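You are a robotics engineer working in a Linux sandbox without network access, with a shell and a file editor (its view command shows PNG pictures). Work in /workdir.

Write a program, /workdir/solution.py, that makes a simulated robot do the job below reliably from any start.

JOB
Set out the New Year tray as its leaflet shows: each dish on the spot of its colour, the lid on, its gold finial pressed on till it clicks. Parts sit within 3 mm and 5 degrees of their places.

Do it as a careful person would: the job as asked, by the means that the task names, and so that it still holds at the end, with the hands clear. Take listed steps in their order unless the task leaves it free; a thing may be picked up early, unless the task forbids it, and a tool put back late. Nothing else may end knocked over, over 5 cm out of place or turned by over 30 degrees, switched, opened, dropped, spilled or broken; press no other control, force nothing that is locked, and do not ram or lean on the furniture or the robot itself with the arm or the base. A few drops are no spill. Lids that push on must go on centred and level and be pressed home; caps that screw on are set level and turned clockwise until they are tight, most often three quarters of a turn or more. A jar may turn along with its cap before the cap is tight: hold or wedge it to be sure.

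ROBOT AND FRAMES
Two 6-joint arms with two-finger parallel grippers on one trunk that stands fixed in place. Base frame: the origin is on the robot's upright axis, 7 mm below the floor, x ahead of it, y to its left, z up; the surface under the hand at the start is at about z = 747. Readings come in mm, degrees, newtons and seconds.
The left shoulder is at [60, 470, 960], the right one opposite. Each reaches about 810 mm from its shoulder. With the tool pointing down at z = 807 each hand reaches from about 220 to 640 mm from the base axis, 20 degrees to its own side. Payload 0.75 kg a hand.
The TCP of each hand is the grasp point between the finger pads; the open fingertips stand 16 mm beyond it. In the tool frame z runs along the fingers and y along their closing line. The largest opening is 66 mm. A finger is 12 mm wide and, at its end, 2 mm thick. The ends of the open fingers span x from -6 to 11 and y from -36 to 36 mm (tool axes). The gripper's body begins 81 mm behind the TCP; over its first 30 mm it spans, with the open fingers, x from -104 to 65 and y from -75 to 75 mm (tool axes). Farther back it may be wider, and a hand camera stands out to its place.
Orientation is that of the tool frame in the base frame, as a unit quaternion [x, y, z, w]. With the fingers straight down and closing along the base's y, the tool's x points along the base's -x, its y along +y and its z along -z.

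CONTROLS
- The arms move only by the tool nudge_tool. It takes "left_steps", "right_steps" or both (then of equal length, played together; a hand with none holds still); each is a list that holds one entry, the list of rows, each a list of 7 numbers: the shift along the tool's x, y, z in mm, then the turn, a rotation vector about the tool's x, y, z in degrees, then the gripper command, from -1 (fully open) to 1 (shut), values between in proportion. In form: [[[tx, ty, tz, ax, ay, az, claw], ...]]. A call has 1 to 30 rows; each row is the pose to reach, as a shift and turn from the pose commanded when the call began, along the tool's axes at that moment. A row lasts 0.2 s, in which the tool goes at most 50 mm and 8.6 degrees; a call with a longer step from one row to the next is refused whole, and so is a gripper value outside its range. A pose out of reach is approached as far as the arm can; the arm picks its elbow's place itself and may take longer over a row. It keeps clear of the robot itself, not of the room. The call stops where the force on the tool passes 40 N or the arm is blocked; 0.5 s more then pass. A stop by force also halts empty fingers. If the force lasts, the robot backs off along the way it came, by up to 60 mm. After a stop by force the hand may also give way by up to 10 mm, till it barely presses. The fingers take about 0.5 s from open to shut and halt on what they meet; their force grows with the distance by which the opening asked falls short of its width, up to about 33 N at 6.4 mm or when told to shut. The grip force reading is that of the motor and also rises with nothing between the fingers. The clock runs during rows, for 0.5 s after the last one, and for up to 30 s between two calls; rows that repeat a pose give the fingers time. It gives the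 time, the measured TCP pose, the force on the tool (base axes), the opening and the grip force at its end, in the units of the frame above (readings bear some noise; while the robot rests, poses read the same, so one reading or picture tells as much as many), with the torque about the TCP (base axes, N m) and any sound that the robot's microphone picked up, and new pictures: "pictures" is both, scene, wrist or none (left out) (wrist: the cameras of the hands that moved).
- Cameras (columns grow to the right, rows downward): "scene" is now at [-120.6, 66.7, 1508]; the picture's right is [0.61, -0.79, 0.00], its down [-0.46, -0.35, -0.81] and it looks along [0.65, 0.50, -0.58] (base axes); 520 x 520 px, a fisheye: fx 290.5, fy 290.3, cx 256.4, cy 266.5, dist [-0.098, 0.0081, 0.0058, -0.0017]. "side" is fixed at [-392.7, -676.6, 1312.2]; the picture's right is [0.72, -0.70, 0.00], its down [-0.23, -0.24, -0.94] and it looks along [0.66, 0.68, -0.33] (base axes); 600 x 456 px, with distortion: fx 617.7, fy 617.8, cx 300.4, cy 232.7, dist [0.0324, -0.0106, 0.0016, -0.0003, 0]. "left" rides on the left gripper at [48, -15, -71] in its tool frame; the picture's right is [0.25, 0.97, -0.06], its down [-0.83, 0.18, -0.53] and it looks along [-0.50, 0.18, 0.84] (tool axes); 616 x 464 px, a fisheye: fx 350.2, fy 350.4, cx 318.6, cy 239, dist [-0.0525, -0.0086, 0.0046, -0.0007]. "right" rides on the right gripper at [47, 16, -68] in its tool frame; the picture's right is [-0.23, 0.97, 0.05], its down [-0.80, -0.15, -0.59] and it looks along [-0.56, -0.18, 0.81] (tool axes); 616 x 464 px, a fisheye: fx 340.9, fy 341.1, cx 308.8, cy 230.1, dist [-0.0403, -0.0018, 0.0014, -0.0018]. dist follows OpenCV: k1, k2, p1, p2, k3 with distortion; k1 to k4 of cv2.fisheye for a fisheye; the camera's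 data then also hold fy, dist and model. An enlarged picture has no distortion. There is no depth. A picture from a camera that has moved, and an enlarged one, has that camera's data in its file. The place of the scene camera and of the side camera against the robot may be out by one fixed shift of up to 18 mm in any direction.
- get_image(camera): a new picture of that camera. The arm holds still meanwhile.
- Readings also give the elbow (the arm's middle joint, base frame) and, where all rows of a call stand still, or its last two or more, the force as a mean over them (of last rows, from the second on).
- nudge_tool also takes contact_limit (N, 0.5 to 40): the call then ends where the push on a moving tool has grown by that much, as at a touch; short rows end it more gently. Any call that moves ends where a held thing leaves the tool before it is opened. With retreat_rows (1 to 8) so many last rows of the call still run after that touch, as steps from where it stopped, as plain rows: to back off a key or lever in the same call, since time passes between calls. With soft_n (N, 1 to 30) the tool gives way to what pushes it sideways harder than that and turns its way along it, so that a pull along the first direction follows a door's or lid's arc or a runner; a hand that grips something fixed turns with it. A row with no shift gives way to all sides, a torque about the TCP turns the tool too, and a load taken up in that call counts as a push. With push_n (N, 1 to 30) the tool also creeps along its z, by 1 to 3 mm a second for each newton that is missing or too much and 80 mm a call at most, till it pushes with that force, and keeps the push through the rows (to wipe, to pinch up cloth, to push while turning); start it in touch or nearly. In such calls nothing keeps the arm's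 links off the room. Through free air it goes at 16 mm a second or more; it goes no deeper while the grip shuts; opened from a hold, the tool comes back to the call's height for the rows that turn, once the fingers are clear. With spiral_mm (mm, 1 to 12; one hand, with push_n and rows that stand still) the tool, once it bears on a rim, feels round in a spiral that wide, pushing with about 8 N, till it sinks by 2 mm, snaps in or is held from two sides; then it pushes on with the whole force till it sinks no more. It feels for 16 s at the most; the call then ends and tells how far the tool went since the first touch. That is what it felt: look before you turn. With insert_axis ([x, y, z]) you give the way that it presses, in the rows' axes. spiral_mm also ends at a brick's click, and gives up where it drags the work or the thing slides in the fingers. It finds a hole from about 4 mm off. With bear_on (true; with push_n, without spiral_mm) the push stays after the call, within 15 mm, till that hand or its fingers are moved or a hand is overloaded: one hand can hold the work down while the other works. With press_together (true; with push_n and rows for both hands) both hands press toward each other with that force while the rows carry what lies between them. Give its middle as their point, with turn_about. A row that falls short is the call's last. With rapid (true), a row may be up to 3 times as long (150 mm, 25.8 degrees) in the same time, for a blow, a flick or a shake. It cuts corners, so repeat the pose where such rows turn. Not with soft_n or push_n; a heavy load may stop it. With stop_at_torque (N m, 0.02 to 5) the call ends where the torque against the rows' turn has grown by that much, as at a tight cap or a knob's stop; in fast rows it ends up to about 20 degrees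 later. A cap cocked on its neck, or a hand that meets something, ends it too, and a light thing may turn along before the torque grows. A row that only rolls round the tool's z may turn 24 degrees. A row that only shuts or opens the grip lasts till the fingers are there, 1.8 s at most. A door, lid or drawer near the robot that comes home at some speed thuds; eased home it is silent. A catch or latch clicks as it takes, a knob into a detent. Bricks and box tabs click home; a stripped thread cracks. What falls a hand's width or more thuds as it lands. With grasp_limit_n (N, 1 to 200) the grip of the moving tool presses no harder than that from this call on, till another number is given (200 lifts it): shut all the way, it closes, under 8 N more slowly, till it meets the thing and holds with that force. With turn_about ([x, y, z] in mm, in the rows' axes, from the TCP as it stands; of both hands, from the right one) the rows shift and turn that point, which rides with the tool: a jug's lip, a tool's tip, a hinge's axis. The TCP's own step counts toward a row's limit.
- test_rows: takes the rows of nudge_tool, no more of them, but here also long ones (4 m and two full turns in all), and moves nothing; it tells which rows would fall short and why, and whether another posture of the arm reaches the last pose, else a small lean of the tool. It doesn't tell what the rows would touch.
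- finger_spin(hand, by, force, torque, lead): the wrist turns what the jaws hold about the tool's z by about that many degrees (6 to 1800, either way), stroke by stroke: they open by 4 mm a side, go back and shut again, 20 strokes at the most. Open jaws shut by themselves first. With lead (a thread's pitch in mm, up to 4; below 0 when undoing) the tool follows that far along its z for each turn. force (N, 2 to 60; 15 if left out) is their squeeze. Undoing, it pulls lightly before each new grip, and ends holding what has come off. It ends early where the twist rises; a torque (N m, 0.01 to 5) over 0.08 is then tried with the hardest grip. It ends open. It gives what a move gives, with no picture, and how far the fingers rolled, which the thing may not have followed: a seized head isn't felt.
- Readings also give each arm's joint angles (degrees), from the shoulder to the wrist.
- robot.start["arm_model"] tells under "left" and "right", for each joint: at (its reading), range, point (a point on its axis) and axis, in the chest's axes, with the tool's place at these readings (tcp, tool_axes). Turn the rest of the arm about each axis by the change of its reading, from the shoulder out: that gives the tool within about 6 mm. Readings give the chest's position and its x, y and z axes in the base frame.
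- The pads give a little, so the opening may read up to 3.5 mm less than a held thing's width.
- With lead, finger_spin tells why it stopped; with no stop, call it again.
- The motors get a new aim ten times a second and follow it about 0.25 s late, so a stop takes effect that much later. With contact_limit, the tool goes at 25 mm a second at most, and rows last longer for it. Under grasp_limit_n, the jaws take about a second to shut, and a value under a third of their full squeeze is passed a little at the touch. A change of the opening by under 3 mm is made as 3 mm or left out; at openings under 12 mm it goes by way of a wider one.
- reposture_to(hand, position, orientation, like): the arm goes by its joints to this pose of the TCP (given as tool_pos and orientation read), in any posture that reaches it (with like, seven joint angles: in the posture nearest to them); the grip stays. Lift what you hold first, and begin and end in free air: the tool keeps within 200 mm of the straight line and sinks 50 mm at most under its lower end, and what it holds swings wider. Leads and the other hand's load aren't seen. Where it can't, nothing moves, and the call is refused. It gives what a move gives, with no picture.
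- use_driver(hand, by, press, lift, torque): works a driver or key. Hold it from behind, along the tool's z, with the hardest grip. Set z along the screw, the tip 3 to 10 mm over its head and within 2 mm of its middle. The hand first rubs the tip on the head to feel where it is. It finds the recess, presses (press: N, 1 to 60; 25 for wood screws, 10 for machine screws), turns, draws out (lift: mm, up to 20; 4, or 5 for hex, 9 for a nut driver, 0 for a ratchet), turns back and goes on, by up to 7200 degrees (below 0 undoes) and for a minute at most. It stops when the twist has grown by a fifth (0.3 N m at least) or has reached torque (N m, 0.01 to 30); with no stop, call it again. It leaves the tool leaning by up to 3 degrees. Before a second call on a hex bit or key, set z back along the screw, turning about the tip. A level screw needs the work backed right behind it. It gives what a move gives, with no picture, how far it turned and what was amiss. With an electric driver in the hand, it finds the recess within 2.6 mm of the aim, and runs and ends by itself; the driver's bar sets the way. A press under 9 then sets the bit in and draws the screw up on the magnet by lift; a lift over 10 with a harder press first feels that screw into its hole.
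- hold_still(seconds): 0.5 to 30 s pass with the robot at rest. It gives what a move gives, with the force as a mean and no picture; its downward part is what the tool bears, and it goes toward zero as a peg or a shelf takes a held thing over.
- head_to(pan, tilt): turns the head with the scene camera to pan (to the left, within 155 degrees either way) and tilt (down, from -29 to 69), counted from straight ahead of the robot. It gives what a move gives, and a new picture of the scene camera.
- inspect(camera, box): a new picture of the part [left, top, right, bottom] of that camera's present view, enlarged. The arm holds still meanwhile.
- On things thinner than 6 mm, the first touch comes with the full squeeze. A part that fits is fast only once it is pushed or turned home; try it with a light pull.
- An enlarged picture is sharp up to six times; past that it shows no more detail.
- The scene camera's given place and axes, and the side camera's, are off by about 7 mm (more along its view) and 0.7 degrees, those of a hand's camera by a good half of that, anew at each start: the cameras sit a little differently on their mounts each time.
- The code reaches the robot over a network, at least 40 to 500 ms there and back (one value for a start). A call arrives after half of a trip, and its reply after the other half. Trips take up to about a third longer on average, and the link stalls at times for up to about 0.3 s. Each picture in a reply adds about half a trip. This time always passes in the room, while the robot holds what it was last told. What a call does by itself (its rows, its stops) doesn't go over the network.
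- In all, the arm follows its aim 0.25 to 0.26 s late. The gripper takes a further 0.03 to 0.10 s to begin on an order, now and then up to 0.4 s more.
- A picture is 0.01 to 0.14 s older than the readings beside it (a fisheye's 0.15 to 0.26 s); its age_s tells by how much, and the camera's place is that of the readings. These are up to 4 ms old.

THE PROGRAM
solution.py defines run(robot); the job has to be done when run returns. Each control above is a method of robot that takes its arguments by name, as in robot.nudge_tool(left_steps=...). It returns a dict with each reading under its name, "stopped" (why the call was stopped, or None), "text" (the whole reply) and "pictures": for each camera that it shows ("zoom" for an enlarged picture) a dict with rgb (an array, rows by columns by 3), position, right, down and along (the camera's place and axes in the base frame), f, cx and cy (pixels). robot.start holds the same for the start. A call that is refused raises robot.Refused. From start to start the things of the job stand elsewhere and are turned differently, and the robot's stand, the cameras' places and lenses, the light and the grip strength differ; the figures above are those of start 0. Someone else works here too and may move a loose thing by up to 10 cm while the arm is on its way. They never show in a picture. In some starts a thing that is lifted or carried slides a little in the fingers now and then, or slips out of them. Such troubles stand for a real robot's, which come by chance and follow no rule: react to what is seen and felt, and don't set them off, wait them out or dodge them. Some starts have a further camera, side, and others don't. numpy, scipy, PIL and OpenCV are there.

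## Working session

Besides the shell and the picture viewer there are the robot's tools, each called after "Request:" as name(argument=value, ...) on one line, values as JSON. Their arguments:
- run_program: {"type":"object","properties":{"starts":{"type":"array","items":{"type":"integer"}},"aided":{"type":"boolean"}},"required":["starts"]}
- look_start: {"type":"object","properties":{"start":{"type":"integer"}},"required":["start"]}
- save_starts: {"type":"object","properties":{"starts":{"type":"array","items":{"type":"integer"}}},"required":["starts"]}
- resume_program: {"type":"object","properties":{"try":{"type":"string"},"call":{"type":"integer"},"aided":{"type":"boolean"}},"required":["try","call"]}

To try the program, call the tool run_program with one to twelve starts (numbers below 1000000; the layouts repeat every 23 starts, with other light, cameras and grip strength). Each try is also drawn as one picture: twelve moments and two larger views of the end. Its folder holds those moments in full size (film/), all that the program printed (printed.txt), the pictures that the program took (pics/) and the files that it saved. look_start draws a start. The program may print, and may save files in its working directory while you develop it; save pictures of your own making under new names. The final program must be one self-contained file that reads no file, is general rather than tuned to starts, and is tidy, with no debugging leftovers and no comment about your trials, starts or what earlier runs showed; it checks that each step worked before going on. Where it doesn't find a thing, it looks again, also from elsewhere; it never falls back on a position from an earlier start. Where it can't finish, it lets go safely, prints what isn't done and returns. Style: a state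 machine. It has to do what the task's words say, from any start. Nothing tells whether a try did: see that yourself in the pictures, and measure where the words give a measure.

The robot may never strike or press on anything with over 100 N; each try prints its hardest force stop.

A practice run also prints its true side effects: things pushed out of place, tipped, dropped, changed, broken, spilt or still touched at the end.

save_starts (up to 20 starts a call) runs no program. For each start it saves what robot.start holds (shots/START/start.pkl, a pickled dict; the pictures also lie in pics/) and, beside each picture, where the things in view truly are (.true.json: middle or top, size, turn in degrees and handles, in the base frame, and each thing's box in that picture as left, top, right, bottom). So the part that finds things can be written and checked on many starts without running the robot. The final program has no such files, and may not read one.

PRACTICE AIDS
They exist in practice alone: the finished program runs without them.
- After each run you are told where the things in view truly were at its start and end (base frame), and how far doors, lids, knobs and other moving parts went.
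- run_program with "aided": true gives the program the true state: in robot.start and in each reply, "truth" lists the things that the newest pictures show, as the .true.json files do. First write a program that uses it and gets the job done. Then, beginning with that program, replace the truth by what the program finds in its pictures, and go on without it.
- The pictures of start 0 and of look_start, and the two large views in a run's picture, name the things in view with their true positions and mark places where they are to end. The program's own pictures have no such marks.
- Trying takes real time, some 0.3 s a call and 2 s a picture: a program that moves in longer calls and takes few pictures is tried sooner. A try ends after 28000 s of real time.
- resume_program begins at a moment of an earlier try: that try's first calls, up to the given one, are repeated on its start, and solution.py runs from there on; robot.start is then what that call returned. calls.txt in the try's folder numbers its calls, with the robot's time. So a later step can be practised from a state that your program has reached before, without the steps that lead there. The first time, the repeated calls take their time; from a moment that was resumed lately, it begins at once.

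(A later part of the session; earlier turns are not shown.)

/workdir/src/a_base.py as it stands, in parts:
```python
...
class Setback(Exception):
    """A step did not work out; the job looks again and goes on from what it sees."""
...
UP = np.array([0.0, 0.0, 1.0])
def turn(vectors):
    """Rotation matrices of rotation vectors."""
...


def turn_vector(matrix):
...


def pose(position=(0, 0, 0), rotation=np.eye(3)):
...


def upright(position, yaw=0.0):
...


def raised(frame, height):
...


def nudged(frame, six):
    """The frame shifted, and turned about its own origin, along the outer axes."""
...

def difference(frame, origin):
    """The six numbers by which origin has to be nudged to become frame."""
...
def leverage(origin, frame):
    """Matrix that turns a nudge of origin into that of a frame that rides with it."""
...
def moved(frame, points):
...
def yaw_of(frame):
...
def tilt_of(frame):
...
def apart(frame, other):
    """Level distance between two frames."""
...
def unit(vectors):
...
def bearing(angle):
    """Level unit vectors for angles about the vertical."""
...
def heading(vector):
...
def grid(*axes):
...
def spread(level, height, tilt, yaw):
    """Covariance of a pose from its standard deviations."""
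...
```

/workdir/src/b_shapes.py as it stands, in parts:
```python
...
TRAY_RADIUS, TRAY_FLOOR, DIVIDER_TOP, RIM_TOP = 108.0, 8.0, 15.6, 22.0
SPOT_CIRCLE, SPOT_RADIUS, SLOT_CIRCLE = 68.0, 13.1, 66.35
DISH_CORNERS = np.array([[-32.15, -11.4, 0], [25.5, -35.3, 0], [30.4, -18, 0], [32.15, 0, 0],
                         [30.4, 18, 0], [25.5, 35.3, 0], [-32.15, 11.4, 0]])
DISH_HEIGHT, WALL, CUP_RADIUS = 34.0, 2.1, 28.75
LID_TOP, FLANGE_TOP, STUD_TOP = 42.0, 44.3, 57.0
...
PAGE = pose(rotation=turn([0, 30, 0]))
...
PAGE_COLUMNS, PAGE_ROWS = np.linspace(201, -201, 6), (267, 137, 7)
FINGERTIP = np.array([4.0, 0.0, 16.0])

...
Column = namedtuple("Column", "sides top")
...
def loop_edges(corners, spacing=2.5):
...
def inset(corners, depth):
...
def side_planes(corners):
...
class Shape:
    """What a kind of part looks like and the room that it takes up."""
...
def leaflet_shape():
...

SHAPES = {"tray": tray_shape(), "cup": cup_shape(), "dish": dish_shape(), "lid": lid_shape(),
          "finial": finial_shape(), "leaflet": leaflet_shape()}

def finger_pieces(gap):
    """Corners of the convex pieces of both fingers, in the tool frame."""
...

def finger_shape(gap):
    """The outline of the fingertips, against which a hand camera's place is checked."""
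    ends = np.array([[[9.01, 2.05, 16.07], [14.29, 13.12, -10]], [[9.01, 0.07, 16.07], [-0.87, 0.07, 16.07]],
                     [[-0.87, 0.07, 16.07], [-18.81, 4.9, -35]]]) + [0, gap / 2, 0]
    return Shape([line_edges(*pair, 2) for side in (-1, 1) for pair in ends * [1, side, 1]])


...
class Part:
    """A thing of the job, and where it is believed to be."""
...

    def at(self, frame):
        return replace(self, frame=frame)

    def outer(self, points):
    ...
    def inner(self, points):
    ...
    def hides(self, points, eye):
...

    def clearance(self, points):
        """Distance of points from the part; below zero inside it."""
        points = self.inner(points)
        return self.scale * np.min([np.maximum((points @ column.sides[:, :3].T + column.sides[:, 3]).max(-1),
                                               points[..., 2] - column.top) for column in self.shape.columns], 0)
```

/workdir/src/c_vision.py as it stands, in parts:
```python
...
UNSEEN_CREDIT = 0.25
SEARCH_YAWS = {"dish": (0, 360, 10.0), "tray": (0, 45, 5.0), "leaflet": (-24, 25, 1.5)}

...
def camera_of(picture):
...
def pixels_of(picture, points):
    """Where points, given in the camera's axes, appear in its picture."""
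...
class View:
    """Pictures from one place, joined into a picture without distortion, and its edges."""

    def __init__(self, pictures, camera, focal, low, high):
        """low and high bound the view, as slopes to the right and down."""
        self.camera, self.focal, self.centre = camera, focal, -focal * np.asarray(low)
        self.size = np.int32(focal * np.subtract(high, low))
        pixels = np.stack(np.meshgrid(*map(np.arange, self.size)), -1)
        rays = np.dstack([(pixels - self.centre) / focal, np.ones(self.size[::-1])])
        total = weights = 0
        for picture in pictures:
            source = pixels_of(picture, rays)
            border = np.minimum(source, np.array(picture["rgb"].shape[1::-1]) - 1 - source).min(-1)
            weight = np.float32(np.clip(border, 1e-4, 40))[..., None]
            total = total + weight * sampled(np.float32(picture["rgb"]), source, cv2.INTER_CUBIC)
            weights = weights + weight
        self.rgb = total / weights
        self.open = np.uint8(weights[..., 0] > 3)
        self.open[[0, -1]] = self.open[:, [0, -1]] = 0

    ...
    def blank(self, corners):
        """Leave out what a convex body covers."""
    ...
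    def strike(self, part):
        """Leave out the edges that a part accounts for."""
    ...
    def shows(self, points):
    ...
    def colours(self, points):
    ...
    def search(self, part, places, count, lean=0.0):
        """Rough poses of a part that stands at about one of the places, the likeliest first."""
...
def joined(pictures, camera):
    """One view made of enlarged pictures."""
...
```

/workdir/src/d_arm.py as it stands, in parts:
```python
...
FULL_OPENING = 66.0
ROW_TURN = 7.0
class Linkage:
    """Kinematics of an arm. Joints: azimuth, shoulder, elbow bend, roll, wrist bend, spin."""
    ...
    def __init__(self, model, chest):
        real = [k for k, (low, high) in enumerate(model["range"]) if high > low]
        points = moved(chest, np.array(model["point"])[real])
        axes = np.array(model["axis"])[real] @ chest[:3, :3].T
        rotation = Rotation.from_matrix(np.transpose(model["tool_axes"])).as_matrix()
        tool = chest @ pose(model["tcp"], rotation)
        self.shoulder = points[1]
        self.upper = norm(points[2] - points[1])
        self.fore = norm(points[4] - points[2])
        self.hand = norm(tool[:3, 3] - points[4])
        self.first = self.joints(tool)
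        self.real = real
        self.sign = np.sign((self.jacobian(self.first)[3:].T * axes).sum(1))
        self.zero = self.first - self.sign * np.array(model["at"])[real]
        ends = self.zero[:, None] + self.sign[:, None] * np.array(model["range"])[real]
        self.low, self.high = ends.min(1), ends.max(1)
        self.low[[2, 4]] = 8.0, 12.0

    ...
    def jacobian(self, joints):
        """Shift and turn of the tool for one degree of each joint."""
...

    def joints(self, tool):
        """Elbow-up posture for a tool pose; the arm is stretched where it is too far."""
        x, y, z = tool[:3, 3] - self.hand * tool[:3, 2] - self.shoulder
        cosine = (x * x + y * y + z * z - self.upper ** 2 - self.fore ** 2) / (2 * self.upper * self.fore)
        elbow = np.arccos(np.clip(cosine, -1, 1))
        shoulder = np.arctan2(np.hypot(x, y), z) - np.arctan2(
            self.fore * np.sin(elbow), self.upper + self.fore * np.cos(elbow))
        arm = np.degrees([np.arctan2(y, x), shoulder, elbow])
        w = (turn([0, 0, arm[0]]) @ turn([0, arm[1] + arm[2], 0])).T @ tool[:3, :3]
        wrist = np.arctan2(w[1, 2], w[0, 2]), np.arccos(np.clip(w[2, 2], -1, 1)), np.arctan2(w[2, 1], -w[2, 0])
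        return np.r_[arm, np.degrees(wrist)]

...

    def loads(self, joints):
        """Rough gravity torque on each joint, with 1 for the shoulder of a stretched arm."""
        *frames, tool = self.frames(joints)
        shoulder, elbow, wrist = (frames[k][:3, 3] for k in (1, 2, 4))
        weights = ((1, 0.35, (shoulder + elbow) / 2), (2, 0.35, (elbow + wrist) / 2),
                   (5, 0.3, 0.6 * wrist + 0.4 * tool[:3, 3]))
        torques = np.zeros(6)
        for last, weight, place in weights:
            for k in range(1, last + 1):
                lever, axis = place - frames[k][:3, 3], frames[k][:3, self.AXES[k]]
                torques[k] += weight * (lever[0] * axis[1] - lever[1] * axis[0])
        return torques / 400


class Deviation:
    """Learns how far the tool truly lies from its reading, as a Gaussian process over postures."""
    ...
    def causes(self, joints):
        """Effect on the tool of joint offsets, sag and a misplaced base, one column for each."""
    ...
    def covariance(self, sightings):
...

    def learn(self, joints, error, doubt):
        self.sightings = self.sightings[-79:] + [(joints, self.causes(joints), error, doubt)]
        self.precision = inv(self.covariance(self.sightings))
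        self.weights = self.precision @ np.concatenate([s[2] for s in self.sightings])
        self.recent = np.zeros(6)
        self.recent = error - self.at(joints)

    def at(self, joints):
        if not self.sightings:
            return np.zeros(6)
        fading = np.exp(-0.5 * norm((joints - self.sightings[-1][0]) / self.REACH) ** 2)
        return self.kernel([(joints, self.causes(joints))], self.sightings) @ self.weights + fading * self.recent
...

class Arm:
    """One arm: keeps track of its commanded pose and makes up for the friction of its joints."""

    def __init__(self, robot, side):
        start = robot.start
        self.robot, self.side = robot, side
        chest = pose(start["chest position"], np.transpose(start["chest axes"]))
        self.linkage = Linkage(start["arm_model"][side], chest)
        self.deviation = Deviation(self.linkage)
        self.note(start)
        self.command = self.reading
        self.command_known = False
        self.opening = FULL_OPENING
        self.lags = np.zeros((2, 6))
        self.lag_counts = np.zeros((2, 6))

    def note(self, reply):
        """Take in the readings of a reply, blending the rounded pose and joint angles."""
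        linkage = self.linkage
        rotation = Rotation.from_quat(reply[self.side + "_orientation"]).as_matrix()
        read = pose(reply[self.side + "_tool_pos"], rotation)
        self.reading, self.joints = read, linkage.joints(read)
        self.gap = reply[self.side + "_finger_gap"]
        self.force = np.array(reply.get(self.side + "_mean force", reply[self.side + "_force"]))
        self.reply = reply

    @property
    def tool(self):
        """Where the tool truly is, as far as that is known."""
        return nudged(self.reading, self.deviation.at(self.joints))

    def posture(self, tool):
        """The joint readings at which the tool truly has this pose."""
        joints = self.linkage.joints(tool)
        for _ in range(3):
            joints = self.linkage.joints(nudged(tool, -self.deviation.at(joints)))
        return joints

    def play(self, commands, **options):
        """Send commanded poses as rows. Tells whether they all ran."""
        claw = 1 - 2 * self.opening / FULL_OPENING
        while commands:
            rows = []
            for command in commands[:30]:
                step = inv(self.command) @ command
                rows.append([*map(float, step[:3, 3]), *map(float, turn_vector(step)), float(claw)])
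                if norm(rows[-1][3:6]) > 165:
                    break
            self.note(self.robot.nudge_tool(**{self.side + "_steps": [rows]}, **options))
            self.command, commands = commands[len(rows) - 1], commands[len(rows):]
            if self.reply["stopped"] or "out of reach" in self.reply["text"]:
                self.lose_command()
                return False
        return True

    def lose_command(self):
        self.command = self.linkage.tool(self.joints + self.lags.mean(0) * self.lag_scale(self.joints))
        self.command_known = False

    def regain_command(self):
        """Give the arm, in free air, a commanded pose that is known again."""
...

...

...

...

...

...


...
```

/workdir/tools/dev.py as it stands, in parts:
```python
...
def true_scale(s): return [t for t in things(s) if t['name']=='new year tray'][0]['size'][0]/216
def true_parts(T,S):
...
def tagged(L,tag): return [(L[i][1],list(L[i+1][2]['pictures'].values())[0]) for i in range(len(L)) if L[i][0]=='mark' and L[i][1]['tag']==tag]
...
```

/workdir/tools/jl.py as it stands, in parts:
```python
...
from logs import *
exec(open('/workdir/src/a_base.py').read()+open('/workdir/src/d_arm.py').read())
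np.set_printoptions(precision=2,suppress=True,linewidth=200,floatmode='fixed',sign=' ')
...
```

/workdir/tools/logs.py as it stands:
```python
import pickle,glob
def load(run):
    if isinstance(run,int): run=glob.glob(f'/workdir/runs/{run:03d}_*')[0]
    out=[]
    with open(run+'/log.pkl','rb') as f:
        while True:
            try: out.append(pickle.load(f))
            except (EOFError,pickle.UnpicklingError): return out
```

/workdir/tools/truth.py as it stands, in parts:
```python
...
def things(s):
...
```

```bash
cd /workdir && python - <<'E'
s=open('src/d_arm.py').read()
a=s.index('    def joints(self, tool):');b=s.index('    def loads(')
s=s[:a]+'''    def joints(self, tools):
        """Elbow-up postures for tool poses; the arm is stretched where they are too far."""
        x, y, z = (tools[..., :3, 3] - self.hand * tools[..., :3, 2] - self.shoulder).T
        cosine = (x * x + y * y + z * z - self.upper ** 2 - self.fore ** 2) / (2 * self.upper * self.fore)
        elbow = np.arccos(np.clip(cosine, -1, 1))
        shoulder = np.arctan2(np.hypot(x, y), z) - np.arctan2(
            self.fore * np.sin(elbow), self.upper + self.fore * np.cos(elbow))
        azimuth = np.arctan2(y, x)
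        forearm = (turn(np.multiply.outer(np.degrees(azimuth), UP))
                   @ turn(np.multiply.outer(np.degrees(shoulder + elbow), [0, 1, 0])))
        w = np.einsum("...ki,...kj->ij...", forearm, tools[..., :3, :3])
        wrist = np.arctan2(w[1, 2], w[0, 2]), np.arccos(np.clip(w[2, 2], -1, 1)), np.arctan2(w[2, 1], -w[2, 0])
        return np.degrees([azimuth, shoulder, elbow, *wrist]).T

    def margin(self, joints):
        """Degrees left to the nearest joint limit."""
        return np.minimum(joints - self.low, self.high - joints).min(-1)

'''+s[b:]
s=s.replace('''        self.first = self.joints(tool)
        self.real = real
        self.sign = np.sign((self.jacobian(self.first)[3:].T * axes).sum(1))
        self.zero = self.first - self.sign * np.array(model["at"])[real]
        ends = self.zero[:, None] + self.sign[:, None] * np.array(model["range"])[real]
''','''        joints = self.joints(tool)
        signs = np.sign((self.jacobian(joints)[3:].T * axes).sum(1))
        ends = joints[:, None] + signs[:, None] * (np.array(model["range"]) - np.array(model["at"])[:, None])[real]
''')
a=s.index('    def learn(');b=s.index('    def at(self')
s=s[:a]+'''    def learn(self, joints, error, doubt):
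        """Take in an error that was seen with so much doubt."""
        expected, own = self.at(joints), self.doubt(joints)
        self.sightings = [s for s in self.sightings[-69:] if norm((s[0] - joints) / self.REACH) > 0.12]
        self.sightings.append((joints, self.causes(joints), error, doubt))
        self.precision = inv(self.covariance(self.sightings))
        self.weights = self.precision @ np.concatenate([s[2] for s in self.sightings])
        self.recent = np.zeros(6)
        self.recent = expected + own @ solve(own + doubt, error - expected) - self.at(joints)

'''+s[b:]
a=s.index('class Arm:')
s=s[:a]+'''class Arm:
    """One arm: keeps track of its commanded pose and makes up for the friction of its joints."""

    PARKED = np.array([0, 0, 70, 0, 110, 0.0])
    LEAST_STEPS = np.array([0.04, 0.08, 0.08, 0.1, 0.1, 0.25])
    # Degrees that each joint gives under one newton metre.
    SOFTNESS = np.array([0.25, 0.2, 0.25, 0.65, 0.65, 0.65])
    # First guess at how far the command leads each joint while that turns back and forward.
    LAGS = np.array([[-0.22, -1.6, -0.7, -0.2, -0.2, -0.25], [0.15, -0.3, -0.05, 0.15, 0.2, 0.15]])

    def __init__(self, robot, side):
        start = robot.start
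        self.robot, self.side = robot, side
        chest = pose(start["chest position"], np.transpose(start["chest axes"]))
        self.linkage = Linkage(start["arm_model"][side], chest)
        self.deviation = Deviation(self.linkage)
        self.note(start)
        self.command, self.command_known = self.reading, False
        self.opening, self.lags = FULL_OPENING, self.LAGS.copy()

    def note(self, reply):
        rotation = Rotation.from_quat(reply[self.side + "_orientation"]).as_matrix()
        self.reply, self.reading = reply, pose(reply[self.side + "_tool_pos"], rotation)
        self.gap = reply[self.side + "_finger_gap"]
        self.force = np.array(reply.get(self.side + "_mean force", reply[self.side + "_force"]))

    @property
    def joints(self):
        return self.linkage.joints(self.reading)

    @property
    def tool(self):
        """Where the tool truly is, as far as that is known."""
        return nudged(self.reading, self.deviation.at(self.joints))

    def posture(self, tool):
        """The joint readings at which the tool truly has this pose."""
        joints = self.linkage.joints(tool)
        for _ in range(3):
            joints = self.linkage.joints(nudged(tool, -self.deviation.at(joints)))
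        return joints

    def play(self, commands, **options):
        """Send commanded poses as rows."""
        claw = 1 - 2 * self.opening / FULL_OPENING
        while commands:
            rows = []
            for command in commands[:30]:
                step = inv(self.command) @ command
                rows.append([*map(float, step[:3, 3]), *map(float, turn_vector(step)), float(claw)])
                if norm(rows[-1][3:6]) > 165:
                    break
            self.note(self.robot.nudge_tool(**{self.side + "_steps": [rows]}, **options))
            self.command, commands = commands[len(rows) - 1], commands[len(rows):]
            if self.reply["stopped"] or "out of reach" in self.reply["text"]:
                self.command = self.linkage.tool(self.joints + self.lags.mean(0) * self.lag_scale(self.joints))
                self.command_known = False
                raise Setback(f"the {self.side} arm stopped: {self.reply['stopped'] or 'out of reach'}")

    def regain_command(self):
        """Give the arm, in free air, a commanded pose that is known again."""
        if self.command_known:
            return
        target = self.linkage.tool(np.clip(self.joints, self.linkage.low + 2, self.linkage.high - 2))
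        self.note(self.robot.reposture_to(
            hand=self.side, position=target[:3, 3].tolist(),
            orientation=Rotation.from_matrix(target[:3, :3]).as_quat().tolist(),
            like=list(self.reply[self.side + "_joint angles"])))
        self.command, self.command_known = target, not self.reply["stopped"]

    def lag_scale(self, joints):
        """The shoulder's friction grows with its load."""
        return np.array([1, 0.25 + max(self.linkage.loads(joints)[1], 0), 1, 1, 1, 1])

    def lag(self):
        return (self.linkage.joints(self.command) - self.joints) / self.lag_scale(self.joints)

    def follow(self, path, free=True):
        """Move through postures, one for each row, leading each joint by what it will trail."""
        linkage = self.linkage
        lag, anchor, run, commands = self.lag(), self.joints, np.zeros(6), [self.command]
        for joints in path:
            step = joints - anchor
            moving = abs(step) > self.LEAST_STEPS
            run = np.where(moving, np.where(step * run > 0, run + step, step), run)
            anchor = np.where(moving, joints, anchor)
            usual = np.where(step > 0, self.lags[1], self.lags[0])
            straining = ((lag - usual) * step > 0) & (abs(run) < 0.6)
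            lag = np.where(moving & ~straining, usual, lag)
            aim = np.clip(joints + lag * self.lag_scale(joints), linkage.low + 0.5, linkage.high - 0.5)
            last, change = commands[-1], difference(linkage.tool(aim), commands[-1])
            parts = int(max(norm(change[:3]) / 48, norm(change[3:]) / 8.3)) + 1
            commands += [nudged(last, change * (k + 1) / parts) for k in range(parts)]
        self.play(commands[1:] + commands[-1:])
        if free and self.command_known:
            for k, lag in enumerate(self.lag()):
                way = int(run[k] > 0)
                if abs(run[k]) > 0.6:
                    self.lags[way, k] += 0.4 * np.clip(lag - self.lags[way, k], -0.4, 0.4)

    def paced(self, postures, stride):
        """One posture for each row on the way through the given ones, with a gentle start and end."""
        postures = np.array([self.joints, *postures])
        tools = [self.linkage.tool(joints) for joints in postures]
        steps = np.array([difference(after, before) for before, after in zip(tools, tools[1:])])
        rows = np.max([norm(steps[:, :3], axis=1) / stride, norm(steps[:, 3:], axis=1) / ROW_TURN,
                       abs(np.diff(postures, axis=0)).max(1) / ROW_TURN], 0)
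        rows = np.r_[0, np.cumsum(rows)]
        speeds = np.r_[0.35, 0.7, np.ones(max(int(rows[-1] - 1.1), 0)), 0.7, 0.35] if rows[-1] > 1 else np.ones(2)
        return np.transpose([np.interp(np.cumsum(speeds) / speeds.sum() * rows[-1], rows, angles) for angles in postures.T])

    def line(self, start, end):
        """Postures on the straight line between two true tool poses."""
        change = difference(end, start)
        count = int(max(norm(change[:3]) / 12, norm(change[3:]) / 8)) + 1
        return [self.posture(nudged(start, change * (k + 1) / count)) for k in range(count)]

    def move(self, tool, stride, free=True):
        self.follow(self.paced(self.line(self.tool, tool), stride), free)

    def travel(self, tool, floor):
        """Take the empty hand to a pose; it swings over with the TCP no lower than the floor."""
        def above(frame):
            return raised(frame, max(floor - frame[2, 3], 0))

        if not self.command_known:
            self.move(above(self.tool), 15)
            self.regain_command()
        swing = np.linspace(self.posture(above(self.tool)), self.posture(above(tool)), 12)
        swing = [self.posture(above(nudged(self.linkage.tool(joints), self.deviation.at(joints)))) for joints in swing]
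        self.follow(self.paced(self.line(self.tool, above(self.tool)) + swing + self.line(above(tool), tool), 35))

    def park(self, floor):
        """Hold the hand high, out of the head camera's way."""
        if abs(self.joints - self.PARKED).max() > 5:
            self.travel(nudged(self.linkage.tool(self.PARKED), self.deviation.at(self.PARKED)), floor)

    def settle(self, tool, tolerance, points=FINGERTIP[None]):
        """Correct the pose until points that ride on the tool are in place. Tells what is left."""
        for attempt in range(6):
            errors = moved(self.tool, points) - moved(tool, points)
            error = max(norm(errors[:, :2], axis=1).max(), abs(errors[:, 2]).max() / 2)
            if error < tolerance * (1 + 0.15 * attempt) or attempt == 5:
                return error
            self.move(tool, 8)

    def bear_down(self, newtons):
        """Press straight down harder by about this much."""
        torques = -newtons * np.degrees(self.linkage.jacobian(self.joints)[2]) / 1000
        self.play([self.linkage.tool(self.linkage.joints(self.command) + self.SOFTNESS * torques)] * 3)

    def set_opening(self, opening):
        self.opening = opening
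        self.play([self.command] * 3)
'''
open('src/d_arm.py','w').write(s)

s=open('src/b_shapes.py').read()
s=s.replace('''FINGERTIP =''','''BOARD_CORNERS, BOARD_THICKNESS = np.array([[-170, -380, 0], [170, -380, 0], [170, 380, 0], [-170, 380, 0.0]]), 12.0
FINGERTIP =''')
s=s.replace('''SHAPES = {''','''def board_shape():
    return Shape([loop_edges(BOARD_CORNERS + BOARD_THICKNESS * UP, 8)],
                 columns=[Column(side_planes(BOARD_CORNERS), BOARD_THICKNESS)])


SHAPES = {''').replace('''"leaflet": leaflet_shape()}''','''"leaflet": leaflet_shape(), "board": board_shape()}''')
s=s.replace('''def finger_shape(gap):''','''def hand_points(gap):
    """Points on the outside of the fingers and of the gripper's body, in the tool frame."""
    tip, root = np.array([[-1, 2, 16], [4, 2, 16], [9, 2, 16]]), np.array([[-10.5, 13.1, -10], [2, 13.1, -10], [14.3, 13.1, -10]])
    finger = np.vstack([tip + share * (root - tip) for share in (0, 0.08, 0.16, 0.24, 0.32, 0.4, 0.7, 1, 1.5, 2)])
    finger = np.r_[finger, tip - [0, 2, 0]] + [0, gap / 2, 0]
    body = np.r_[grid([-25, 25], [40, 75], [-75]), grid([60], [0, 35], [-68]), grid([-104, -60], [0, 35], [-92])]
    return np.vstack([np.r_[finger, body] * [1, side, 1] for side in (-1, 1)])


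def finger_shape(gap):''')
s=s.replace('''    def clearance(self, points):''','''    def beside(self, points):
        """Level distance of points from the part; below zero over it."""
        sides = self.shape.columns[0].sides
        return self.scale * (self.inner(points) @ sides[:, :3].T + sides[:, 3]).max(-1)

    def clearance(self, points):''')
open('src/b_shapes.py','w').write(s)
s=open('src/c_vision.py').read()
s=s.replace('''"leaflet": (-24, 25, 1.5)}''','''"leaflet": (-24, 25, 1.5), "board": (-24, 25, 0.8)}''')
open('src/c_vision.py','w').write(s)
E
cat > src/e_table.py <<'E'


# ---------------------------------------------------------------- the things on the table

WORK_ZONE = (200, 800), (-300, 810)
TABLE_HEIGHT = 752.0
COLOURS = {"green": (0.26, 0.51, 0.23), "white": (0.36, 0.33, 0.31),
           "blue": (0.18, 0.30, 0.52), "yellow": (0.54, 0.40, 0.06)}
WANTED = Counter({("lid", ""): 1, ("cup", ""): 1, **{("dish", colour): 2 for colour in COLOURS}, ("finial", ""): 1})


def colour_misfits(samples):
    """How far the samples' middle colour lies from each of the named colours."""
    colour = np.median(samples, 0)
    return norm(colour / (colour.sum() + 1e-6) - np.array(list(COLOURS.values())), axis=1)


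def shared_out(misfits, times):
    """Names for patches of colour, each name used so many times."""
    return [list(COLOURS)[k // times] for k in linear_sum_assignment(np.repeat(misfits, times, 1))[1]]


def colour_of(view, part):
    """The colour of a dish's inner walls. Other parts need no colour to tell them apart."""
    if part.kind != "dish":
        return ""
    walls = part.outer(np.vstack([loop_edges(inset(DISH_CORNERS, WALL) + z * UP)[:, :3] for z in (24, 27, 30)]))
    walls = walls[view.shows(walls) & ~part.hides(walls, view.camera[:3, 3])]
    if not len(walls):
        return "unseen"
    misfits = colour_misfits(view.colours(walls))
    return list(COLOURS)[misfits.argmin()] if misfits.min() < 0.2 else "other"


def disc(radius):
    points = grid(*[np.linspace(-radius, radius, 11)] * 2)
    return points[norm(points, axis=1) <= radius]


def zone_places(height, spacing):
    return grid(*[np.arange(low, high, spacing) for low, high in WORK_ZONE], [height])


def find_tray(view):
    """The empty tray, its scale chosen so that it stands at about the height of the table."""
    eye, found = view.camera[:3, 3], []
    for scale in (0.9, 0.95, 1.0, 1.05, 1.1):
        tray = Part("tray", np.eye(4), scale)
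        for frame in view.search(tray, zone_places(TABLE_HEIGHT, 6), 1):
            ray = np.r_[unit(frame[:3, 3] - eye), 0, 0, 0]
            found.append((view.fit([tray.at(frame)], spread(3, 3, 1, 3) + 30 ** 2 * np.outer(ray, ray)), tray))
    fit, tray = max(found, key=lambda pair: pair[0].match)
    if fit.match < 0.55:
        return None
    ratio = (TABLE_HEIGHT - eye[2]) / (fit.frame[2, 3] - eye[2])
    return replace(tray, frame=pose(eye + ratio * (fit.frame[:3, 3] - eye), fit.frame[:3, :3]), scale=ratio * tray.scale)


class Table:
    """The tray, the board, the leaflet and the loose parts, as they were last seen."""

    def __init__(self, view, tray):
        self.tray, self.scale, self.level, self.parts = tray, tray.scale, tray.frame[2, 3], []
        patch = np.pad(disc(0.6 * SPOT_RADIUS), ((0, 0), (0, 1))) + TRAY_FLOOR * UP
        self.spots = shared_out([colour_misfits(view.colours(tray.outer(patch + SPOT_CIRCLE * bearing(45 * k))))
                                 for k in range(8)], 2)
        self.board = self.leaflet = self.order = None

    def find_fixture(self, view, kind, offsets, doubt):
        """The board or the leaflet, at about one of these offsets from the tray."""
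        model = Part(kind, np.eye(4), 1.0)
        fits = [view.fit([model.at(frame)], doubt) for frame in view.search(model, self.tray.frame[:3, 3] + offsets, 4)]
        fit = max(fits, key=lambda fit: fit.match, default=None)
        return model.at(fit.frame) if fit and fit.match > 0.35 else None

    def find_board(self, view):
        offsets = grid(np.arange(-120, 120, 5), np.arange(-270, 270, 5), [-BOARD_THICKNESS])
        self.board = self.find_fixture(view, "board", offsets, spread(8, 6, 0.6, 1.5))

    def read_leaflet(self, view):
        """Find the leaflet behind the tray, and read the order of the dishes from its steps 3 to 6."""
        offsets = grid(np.arange(110, 330, 6), np.arange(-200, 200, 6), [-5])
        self.leaflet = self.find_fixture(view, "leaflet", offsets, spread(10, 6, 1.5, 2))
        if self.leaflet:
            page, patch, misfits = self.leaflet.frame @ PAGE, np.pad(disc(8), ((0, 0), (1, 0))), []
            paper = np.median(view.colours(moved(page, patch + [0, -100, PAGE_ROWS[0] + 15])), 0)
            for step in range(2, 6):
                icon = patch + [0, PAGE_COLUMNS[step % 5 + 1] + 14, PAGE_ROWS[step // 5] - 13]
                misfits.append(colour_misfits(view.colours(moved(page, icon)) / paper))
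            dishes = [("dish", colour) for colour in shared_out(np.square(misfits), 1)]
            self.order = [("cup", ""), *dishes, ("lid", ""), ("finial", "")]

    def having(self, kind, colour=""):
        return [part for part in self.parts if (part.kind, part.colour) == (kind, colour)]

    def besides(self, *parts):
        return [other for other in (self.tray, *self.parts) if other not in parts]

    def missing(self):
        return WANTED - Counter((part.kind, part.colour) for part in self.parts)

    def places(self, part):
        """The poses in which a part would be in its place."""
        floor = raised(self.tray.frame, TRAY_FLOOR * self.scale)
        if part.kind == "dish":
            return [floor @ upright(SLOT_CIRCLE * self.scale * bearing(45 * k), 45 * k)
                    for k, colour in enumerate(self.spots) if colour == part.colour]
        if part.kind == "finial":
            return [raised(lid.frame, FLANGE_TOP * self.scale) for lid in self.having("lid") if self.in_place(lid)]
        return [floor]

    def sits_at(self, part, place):
        offset = inv(place) @ part.frame
        return (norm(offset[:2, 3]) < 4 and abs(offset[2, 3]) < 2.5 and tilt_of(offset) < 4
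                and (part.kind != "dish" or abs(yaw_of(offset)) < 6))

    def in_place(self, part):
        return any(self.sits_at(part, place) for place in self.places(part))

    def free_places(self, part):
        return [place for place in self.places(part)
                if not any(self.sits_at(twin, place) for twin in self.having(part.kind, part.colour) if twin is not part)]

    def tray_group(self, *without):
        return [self.tray] + [part for part in self.parts if part not in without and self.in_place(part)]

    def open_steps(self):
        return [step for step in self.order or WANTED if sum(map(self.in_place, self.having(*step))) < WANTED[step]]

    def footing(self, part):
        """The part's pose if it stood flat on what is under its middle."""
        height = self.level
        if apart(part.frame, self.tray.frame) < (6 if part.kind == "lid" else 95 * self.scale):
            height += TRAY_FLOOR * self.scale
        elif self.board and self.board.beside(part.frame[:3, 3]) > 0.6 * part.radius:
            height -= BOARD_THICKNESS
        for lid in self.having("lid"):
            if part.kind != "lid" and apart(part.frame, lid.frame) < lid.radius and part.frame[2, 3] > lid.frame[2, 3] + 25:
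                height = lid.frame[2, 3] + self.scale * (FLANGE_TOP if apart(part.frame, lid.frame) < 18 else LID_TOP)
        return upright([*part.frame[:2, 3], height], yaw_of(part.frame))

    def measure(self, view, part, doubt, tries=120):
        """Fit a part near its pose; it counts as standing flat unless a free pose fits clearly better."""
        others = self.besides(part)
        free = view.fit([part], doubt, others, tries)
        frame, ray = free.frame, part.at(free.frame).outer(part.shape.height * UP) - view.camera[:3, 3]
        for _ in range(2):
            rise = self.footing(part.at(frame))[2, 3] - frame[2, 3]
            frame = pose(ray * rise / min(ray[2], -20)) @ frame
        flat = view.fit([part.at(self.footing(part.at(frame)))], spread(2, 0.5, 0.4, 2), others, 20)
        footing = self.footing(part.at(flat.frame))
        level = abs(flat.frame[2, 3] - footing[2, 3]) + part.radius * np.radians(tilt_of(flat.frame)) < 3.5
        if level and flat.match > (0.85 if tilt_of(free.frame) < 5 else 0.95) * free.match:
            return flat, replace(part, frame=footing, doubt=spread(2, 0.3, 0, 1.5))
        return free, replace(part, frame=free.frame, doubt=spread(2, 2, 1.5, 1.5) + 16 * inv(free.information + 16 * inv(doubt)))

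    def confirm(self, view):
        """Follow the tray and the known parts; forget those that are no longer where they were."""
        group = self.tray_group()
        for doubt, tries in ((spread(3, 1, 0.3, 2), 120), (spread(40, 1, 0.3, 6), 3000)):
            fit = view.fit(group, doubt, self.besides(*group), tries)
            if fit.match > 0.5:
                break
        else:
            return False
        shift(group, upright([*fit.frame[:2, 3], self.level], yaw_of(fit.frame)))
        view.camera = self.tray.frame @ inv(fit.frame) @ view.camera
        covered = any(part.kind == "lid" for part in group)
        for part in list(self.parts):
            if covered and part in group and part.kind in ("cup", "dish"):
                continue
            fit, seen = self.measure(view, part, part.doubt + spread(2, 1, 3, 2), 40)
            if fit.match < 0.55 or colour_of(view, seen) != part.colour:
                self.parts.remove(part)
            elif part not in group or not self.in_place(seen):
                part.frame, part.doubt = seen.frame, seen.doubt
        return True

    def discover(self, view):
        """Look for the missing parts, upright or tilted; the plainest are taken first."""
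        for part in filter(None, (self.leaflet, *self.besides())):
            view.strike(part)
        for least, leans in ((0.74, [0]), (0.6, [0, 16])):
            for kind in ("lid", "cup", "dish", "finial"):
                count = sum(number for (wanted, _), number in self.missing().items() if wanted == kind)
                if count:
                    self.discover_kind(view, Part(kind, np.eye(4), self.scale), count, leans, least)

    def discover_kind(self, view, model, count, leans, least):
        found = [self.measure(view, model.at(frame), spread(3, 1, 1, 4) + lean * spread(1.5, 2, 2, 2), 30 + 20 * lean)
                 for lean in leans for frame in view.search(model, zone_places(self.level, 5), 2 * count + 3, lean)]
        for fit, part in sorted(found, key=lambda pair: -pair[0].match):
            outline = view.outline([part])
            part.colour = colour_of(view, part)
            fresh = view.shows(moved(part.frame, outline[:, :3])).mean() > 0.5
            if fit.match > least and fresh and self.missing()[part.kind, part.colour]:
                self.parts.append(part)
                view.strike(part)

    def free_spots(self, part):
        """Places on the board where the part could be put down, however it is turned."""
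        spots = zone_places(self.level, 10)
        spots = spots[self.board.beside(spots) < -0.8 * part.radius] if self.board else spots[:0]
        room = np.min([other.beside(spots) for other in (self.leaflet, *self.besides(part))], 0) - part.radius
        return spots[room > 4], room[room > 4]


def shift(group, frame):
    """Give the first part of a group a new pose; the rest ride along."""
    change = frame @ inv(group[0].frame)
    for part in group:
        part.frame = change @ part.frame
E
cat > src/f_eyes.py <<'E'


# ---------------------------------------------------------------- cameras

DOWN = turn([0, 180, 0])


class Head:
    """The head camera. Its place is corrected once the hand has measured the tray."""

    AIMS = ((10, 50), (28, 42), (-6, 58))

    def __init__(self, robot):
        self.robot, self.aim, self.picture, self.correction = robot, None, None, np.eye(4)

    def turn_to(self, aim):
        if aim != self.aim:
            self.aim, self.picture = aim, self.robot.head_to(pan=aim[0], tilt=aim[1])["pictures"]["scene"]

    def view(self, *regions):
        """Enlarged pictures of regions, each given by points, as one view."""
        camera, pictures = self.correction @ camera_of(self.picture), []
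        for points in regions:
            pixels = pixels_of(self.picture, moved(inv(camera), points))
            pixels = np.clip(pixels, 0, np.subtract(self.picture["rgb"].shape[1::-1], 1))
            box = [*map(int, pixels.min(0)), *map(int, pixels.max(0))]
            pictures.append(self.robot.inspect(camera="scene", box=box)["pictures"]["zoom"])
        return joined(pictures, camera)

    def overview(self):
        (near, far), (right, left) = WORK_ZONE
        middle, breaks = (near + far) / 2, np.linspace(right, left, 4)
        return self.view(*[grid(ahead, (low - 15, high + 15), [TABLE_HEIGHT + 13])
                           for ahead in ((near, middle + 20), (middle - 20, far)) for low, high in zip(breaks, breaks[1:])])


class Hand(Arm):
    """An arm with its camera, whose mounting is measured against the fingertips that it sees."""

    def __init__(self, robot, side):
        super().__init__(robot, side)
        picture = robot.start["pictures"][side]
        self.bracket = inv(self.reading) @ camera_of(picture)
        axes = leverage(self.bracket, np.eye(4)) @ np.kron(np.eye(2), self.bracket[:3, :3])
        fingers = Part("fingers", np.eye(4), 1.0, shape=finger_shape(self.gap))
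        fit = hand_view(picture, self.bracket).fit([fingers], axes @ spread(2.5, 4.5, 0.25, 0.25) @ axes.T, tries=200)
        self.mount = inv(fit.frame) @ self.bracket if fit.match > 0.7 else self.bracket

    def look(self):
        picture = self.robot.get_image(camera=self.side)["pictures"][self.side]
        self.reading = camera_of(picture) @ inv(self.bracket)
        view = hand_view(picture, self.mount)
        for piece in finger_pieces(self.gap):
            view.blank(piece)
        view.camera = self.tool @ self.mount
        return view

    def sight(self, view, group, others, slack=(0, 0, 0, 0)):
        """Find a group of parts, and share what is amiss out between their pose and the tool's."""
        part, joints, tool = group[0], self.joints, self.tool
        lever = leverage(tool, part.frame)
        own = lever @ self.deviation.doubt(joints) @ lever.T
        reach = own + part.doubt + spread(1.5, 1.5, 0.5, 1) + spread(*slack)
        fit = view.fit(group, reach, others, int(np.clip(4 * np.trace(reach[:3, :3]), 120, 4000)))
        if fit.match < 0.5 or fit.points < 25 or colour_of(view, part.at(fit.frame)) != part.colour:
            return False
        surprise, noise = difference(squared_up(part, fit.frame), part.frame), 16 * inv(fit.information + 0.01 * np.eye(6))
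        doubt = part.doubt
        if surprise @ solve(own + doubt + noise, surprise) > 30:
            displaced = surprise * ([1, 1, 0, 0, 0, 1] if part.kind == "tray" else 1)
            doubt = doubt + np.diag(4 * displaced ** 2)
        gain, back = doubt @ inv(own + doubt + noise), inv(lever)
        self.deviation.learn(joints, self.deviation.at(joints) - back @ surprise, back @ (doubt + noise) @ back.T)
        shift(group, nudged(part.frame, gain @ surprise))
        part.doubt = doubt - gain @ doubt + spread(0.3, 0, 0, 0.15)
        view.camera = self.tool @ self.mount
        return True

    def gauge(self, tray):
        """Look at the tray from near and far, which tells its true size and how the arm deviates."""
        offset = (tray.frame[:3, 3] - self.linkage.shoulder) * [1, 1, 0]
        stage, distance = upright(tray.frame[:3, 3], heading(offset)), norm(offset)
        looks = []
        for back, side, height, yaw in ((max(90, distance - 470), 0, 220, 0), (max(10, distance - 560), 0, 100, 0),
                                        (70, 70, 150, -60), (70, -70, 150, 60)):
            self.travel(stage @ upright([-back, side, height], yaw) @ pose(rotation=DOWN), tray.frame[2, 3] + 100)
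            view = self.look()
            lever = leverage(self.tool, tray.frame)
            fit = view.fit([tray], spread(12, 8, 1, 2) + lever @ spread(5, 5, 3, 3) @ lever.T, tries=800)
            if fit.match > 0.55:
                looks.append((self.reading, self.joints, inv(fit.frame) @ view.camera))
        if len(looks) < 2:
            raise Setback("the hand camera does not find the tray")

        def errors(x, y, z, yaw, percent):
            """How the arm deviated at each look, if the tray stood there and were so much larger."""
            cameras = [upright([x, y, z], yaw) @ pose(seen[:3, 3] * (1 + percent / 100), seen[:3, :3]) for *_, seen in looks]
            return np.concatenate([difference(camera @ inv(self.mount), look[0]) for camera, look in zip(cameras, looks)])

        noise, guess = spread(0.4, 0.6, 0.2, 0.1), np.r_[tray.frame[:3, 3], yaw_of(tray.frame), 0]
        slopes = np.transpose([errors(*guess + step) - errors(*guess) for step in np.eye(5)])
        weighted = slopes.T @ inv(self.deviation.covariance([(joints, self.deviation.causes(joints), None, noise)
                                                             for _, joints, _ in looks]))
        found = guess - solve(weighted @ slopes + np.diag(np.array([15, 15, 8, 1, 2]) ** -2.0), weighted @ errors(*guess))
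        for (_, joints, _), error in zip(looks, errors(*found).reshape(-1, 6)):
            self.deviation.learn(joints, error, noise)
        return Part("tray", upright(found[:3], found[3]), tray.scale * (1 + found[4] / 100), doubt=spread(0.5, 0, 0, 0.3))


def hand_view(picture, camera):
    return View([picture], camera, 330.0, (-1.25, -0.85), (1.25, 0.8))


def squared_up(part, frame):
    """A round part shows no turn about its axis, so it keeps the one that it had."""
    if part.kind in ("tray", "dish"):
        return frame
    return frame @ upright([0, 0, 0], yaw_of(inv(frame) @ part.frame))
E
cat > /tmp/t6.py <<'E'
exec(open('/workdir/tools/dev.py').read())
for run in sorted(glob.glob('runs/012_*')):
    s=int(run.split('start')[1]);L=load(run);P=[p for _,p in tagged(L,'tile')];sc=[r for n,k,r in L if n=='head_to'][0]['pictures']['scene']
    v=joined(P,camera_of(sc));t0=find_tray(v)
    looks=[(L[i][1],L[i+1]) for i in range(len(L)) if L[i][0]=='mark' and 'reading' in L[i][1]]
    class R:
        start=L[0][2]
        def get_image(s,camera):
            m,c=looks.pop(0);H[camera].gap=m['gap'];return c[2]
    r=R();H={k:Hand(r,k) for k in('left','right')};h=H['left'];h.travel=lambda *a:None
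    if sum(m['tag']=='tray' for m,_ in looks)<4: print(s,'few');continue
    tray=h.gauge(t0);TS=true_scale(s);TP=true_parts(things(s),TS);tr=[p for p in TP if p.kind=='tray'][0]
    rel=inv(t0.frame)@v.camera;rel[:3,3]*=tray.scale/t0.scale;v.camera=tray.frame@rel
    T=Table(v,tray);T.find_board(v);T.read_leaflet(joined([tagged(L,'leaflet')[0][1]],v.camera));bm=v.fit([T.board],spread(1,1,.1,.1)).match;T.discover(v)
    b=[t for t in things(s) if 'board' in t['name']][0]
    print(s,'scale err %.1f -> %.1f%%'%(100*(t0.scale/TS-1),100*(tray.scale/TS-1)),(tray.frame-tr.frame)[:3,3],dict(T.missing()),'board %.2f'%bm,T.board.frame[:2,3]-b['centre'][:2]-(tray.frame-tr.frame)[:2,3],round(yaw_of(T.board.frame)-90-b['yaw'],1))
    _f=View.fit
    def f(*a,**k):
        global F;F=_f(*a,**k);return F
    View.fit=f
    while looks and len(sys.argv)>1:
        m,c=looks[0];h=H[c[1]['camera']];view=h.look();p=min(T.parts,key=lambda p:apart(p.frame,h.tool));f0=p.frame;t=time.time();tl=h.tool
        ok=h.sight(view,[p],T.besides(p))
        print('   ',h.side[0],str(p)[:6].ljust(6),ok,'%.2f'%F.match,F.points,'sur',difference(squared_up(p.at(f0),F.frame),f0).round(1),'part',difference(p.frame,f0).round(1)[:5],'%.1fs'%(time.time()-t))
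    View.fit=_f
E
python /tmp/t6.py 1 | tr -s ' '
```

```text
100 scale err -1.5 -> 0.2% [-4.02 2.67 2.09] {} board 0.81 [-0.38 0.03] 0.4
 l lid True 0.88 189 sur [-0.9 -2. -0.8 -0.2 0.1 -0. ] part [-0.3 -0.9 -0. -0. 0. ] 0.1s
 l finial True 0.91 51 sur [-0.4 -1.3 1.6 -0.3 0.6 0. ] part [-0. -0.7 0. -0. 0. ] 0.1s
 l yellow True 0.91 231 sur [ 0.8 -0.2 -1.5 -0.3 0.1 0.4] part [ 0.5 0.2 -0.1 -0. -0. ] 0.1s
 r blue d True 0.83 248 sur [11.4 2.7 -7.3 -5.1 -4.3 -2.2] part [ 0.2 1.5 -0. -0. -0. ] 0.1s
 r cup True 0.71 181 sur [ 1.1 1. 4.5 1.7 -0.2 -0. ] part [ 0.1 -0.3 0. 0. 0. ] 0.1s
 r green True 0.80 196 sur [-0.5 -0.6 1.4 1.7 -0.3 -0.3] part [-0.2 -1. 0. 0. -0. ] 0.1s
102 scale err 1.0 -> 1.1% [ 3.88 -3.97 -5. ] {} board 0.75 [-7.18 -1.34] -0.3
 l lid True 0.86 184 sur [-0.6 -2.2 1.2 -0.1 -0. -0. ] part [-0.5 -1.4 0.1 -0. -0. ] 0.1s
 l finial True 0.88 51 sur [ 0.1 -2.1 3.8 0. 0.8 0. ] part [ 0.5 -1.3 0.1 0. 0. ] 0.1s
 l green True 0.88 232 sur [ 2.4 -0.1 -0.4 -0.3 -0.2 -0.2] part [ 1.5 0.2 -0. -0. 0. ] 0.1s
 l blue d True 0.84 190 sur [-0. 1.8 -0.2 -0.2 -0.2 -0. ] part [-0. 1.3 -0. -0. -0. ] 0.1s
 r yellow True 0.84 264 sur [-2.7 20.2 1.9 3.1 -1.6 -0.2] part [-0.7 1.7 0. -0. -0. ] 0.2s
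 r green True 0.81 222 sur [-0.6 2.4 1.1 -0.4 -0.8 -0.3] part [-0.6 1.1 0. -0. -0. ] 0.1s
 r white True 0.85 236 sur [-0.4 -0.9 -0.5 0.2 -0. 0.1] part [-0.2 -0.4 -0. 0. -0. ] 0.1s
104 scale err -2.5 -> -0.3% [-10.67 -12.19 -0.18] {} board 0.83 [-0.43 -0.66] -1.1
 l lid True 0.86 169 sur [ 1. -0.1 -0.1 0.2 -0. 0. ] part [ 0.4 -0.2 -0. 0. 0. ] 0.1s
 l finial True 0.83 53 sur [-0.8 0.9 2. 0.2 0.6 0. ] part [-0.1 0.6 0.1 -0. 0. ] 0.1s
 l cup True 0.80 220 sur [ 0.2 -0.3 -4.3 0.3 -0.3 -0. ] part [ 0.2 -0.5 -0.1 0. -0. ] 0.1s
 l blue d True 0.85 196 sur [-0.5 -0.3 0.3 -0.5 -0.5 -0.3] part [-0.5 0. 0. -0. -0. ] 0.1s
 l blue d True 0.85 213 sur [ 0.4 0.3 -0.2 0.5 -0. -0.3] part [ 0.2 -0. -0. 0. -0. ] 0.1s
 r green True 0.82 264 sur [10.8 17.6 1.4 2.9 0.8 1.1] part [ 1.5 1.6 0. -0. 0. ] 0.1s
 r green True 0.81 198 sur [ 1.8 5. 0.3 -0. 0.5 0.5] part [ 1. 1.9 -0. -0. 0. ] 0.1s
107 scale err -1.7 -> 0.2% [ 1.45 -1.71 -3.8 ] {} board 0.80 [-1.52 -0.43] 0.1
 l lid True 0.86 176 sur [-1.1 -0.8 0.8 0.1 0.2 0. ] part [-0.5 -0.5 0. 0. 0. ] 0.1s
 l finial True 0.84 50 sur [-0.7 -0.7 2.6 -0.3 0.9 -0. ] part [-0. -0.4 0.1 -0. 0. ] 0.1s
 l white True 0.90 262 sur [ 0.9 1. -0.3 -0. 0.2 -0.2] part [ 0.5 0.6 -0. -0. 0. ] 0.1s
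 l green True 0.92 219 sur [-0.9 0.1 0.6 0.3 -0.1 0.1] part [-0.5 -0. 0. 0. -0. ] 0.1s
 l yellow True 0.89 216 sur [-0.5 -0.7 -0.8 0.1 0. 0. ] part [-0.3 -0.6 -0. 0. -0. ] 0.1s
 r yellow True 0.92 228 sur [ 3.8 -3.8 0.9 -1.9 -0.6 0.2] part [ 0.3 -0. 0. -0. 0. ] 0.2s
 r green True 0.84 213 sur [ 0.1 -0.3 -0.1 -0.9 0.1 -0.5] part [ 0.1 0.1 0. -0. 0. ] 0.1s
109 scale err 0.9 -> 0.8% [ 0.59 -0.41 -5.37] {} board 0.88 [-5.22 -2.44] -0.5
 l lid True 0.92 183 sur [-0.4 -1.3 0.9 -0.1 0. -0. ] part [-0.2 -0.6 0. -0. 0. ] 0.1s
 l finial True 0.87 51 sur [ 0.3 -0.6 2.7 0.1 -0.2 0. ] part [ 0.5 -0.2 0.1 -0. 0. ] 0.1s
 l white True 0.91 245 sur [ 0.2 2. -1. 0.1 0.7 -0.5] part [ 0.4 1.2 -0. -0. 0. ] 0.1s
 l white True 0.87 221 sur [ 0. 0.9 -0.3 -0.2 -0.5 -0. ] part [-0.2 0.7 -0. 0. -0. ] 0.1s
 r blue d True 0.86 244 sur [-0.6 -2.3 1.7 -1.4 1.9 1. ] part [ 0.2 -0.1 0. -0. 0. ] 0.1s
 r yellow True 0.83 204 sur [-0.1 0.8 1. -0.2 0.6 0.4] part [0.1 0.3 0. 0. 0. ] 0.1s
 r green True 0.83 213 sur [ 0.4 0.7 2.3 0.2 -0. -0. ] part [-0.3 0.4 1.6 0. 0.1] 0.1s
110 scale err 1.4 -> 1.0% [5.93 8.11 3.98] {} board 0.76 [-6.49 -3.26] 0.4
 l lid True 0.95 176 sur [-0.3 0.2 -0.7 0.1 0. -0. ] part [-0.1 0. -0. 0. 0. ] 0.1s
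 l finial True 0.88 50 sur [ 0.2 -0.8 1.3 -0.2 0.7 -0. ] part [ 0.5 -0.5 0.1 -0. 0. ] 0.1s
 l yellow True 0.95 232 sur [ 0.6 0.6 -0.2 -0. 0.1 0. ] part [ 0.5 0.4 -0. -0. 0. ] 0.1s
 l white True 0.93 210 sur [-0. 1.8 1.4 -0.2 -0.1 0.1] part [-0.1 1.4 0. -0. -0. ] 0.1s
 r yellow True 0.86 254 sur [-11.6 10.1 -5.8 3. -0.4 -3.5] part [-1.5 0.7 -0. -0. -0. ] 0.1s
 r green True 0.74 203 sur [-2.5 -4.9 0.9 -0.3 -1.2 -1. ] part [-1.6 -1.9 0. 0. -0. ] 0.1s
 r white True 0.93 182 sur [ 2.1 -1. 1.2 0.5 0. -0.7] part [ 0.7 -0.6 0. 0. -0. ] 0.1s
113 scale err -1.8 -> 0.4% [ 7.14 -5.48 -1.09] {} board 0.89 [-2.42 -0.03] -0.6
 l lid True 0.85 195 sur [ 2.1 -0.8 0.2 0. -0.1 0. ] part [ 0.8 -0.4 0. 0. 0. ] 0.1s
 l finial True 0.88 50 sur [-0.8 -0.7 -0.1 -0.4 1. 0. ] part [-0.4 -0.4 0. -0. 0. ] 0.1s
 l blue d True 0.86 264 sur [ 0. 1.6 -1. -0.3 -0.1 -0.2] part [-0.1 1.1 -0. -0. -0. ] 0.1s
 l yellow True 0.89 185 sur [-0.5 2.9 0.2 0.3 -0.4 0.3] part [-0.3 1.7 0. -0. -0. ] 0.1s
 l white True 0.90 190 sur [ 0.7 0.3 0.7 0.1 0.2 -0.1] part [ 0.5 0.2 0. -0. 0. ] 0.1s
 r blue d True 0.89 245 sur [-4.8 7.6 -0.6 -1.4 -0.9 -2.2] part [-0.6 1.4 -0. -0. -0. ] 0.1s
 r yellow True 0.92 208 sur [ 0.3 -0.1 0.1 0. -1. -0.1] part [ 0. -0.1 0. -0. -0. ] 0.1s
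 r cup True 0.72 176 sur [-0.5 0.2 -0.4 0.5 -0.4 -0. ] part [-0.4 -0. -0. 0. -0. ] 0.1s
118 scale err 0.0 -> 0.3% [-5.6 -1.85 1.89] {} board 0.80 [-1.79 -0.25] -0.4
 l lid True 0.89 180 sur [-1.3 0.2 -0.1 0.3 0. 0. ] part [-0.5 -0.1 -0. 0. -0. ] 0.1s
 l finial True 0.88 53 sur [ 0.4 0.2 2.1 0.2 -0.2 -0. ] part [ 0.3 0.1 0. -0. 0. ] 0.1s
 l cup True 0.81 208 sur [ 0.3 0.1 -1.4 -0.4 -0.6 0. ] part [ 0. 0.1 -0. -0. -0. ] 0.1s
 l white True 0.88 204 sur [ 0.2 0.4 0.6 0. -0.2 -0.1] part [ 0.1 0.3 0. 0. -0. ] 0.1s
 l white True 0.85 225 sur [-0.5 -0.6 1.9 -0.5 -0.4 0.1] part [-0.4 0.1 0. -0. -0. ] 0.1s
 r white True 0.80 266 sur [-1. 7.8 -2.5 2. 2.8 -2.5] part [ 0.3 0.2 -0. -0. 0. ] 0.1s/workdir/src/c_vision.py:179: RuntimeWarning: covariance is not symmetric positive-semidefinite.
  offsets = chance.multivariate_normal(np.zeros(6), doubt, 12 * tries) * np.linspace(0, 2, 12 * tries)[:, None]
```

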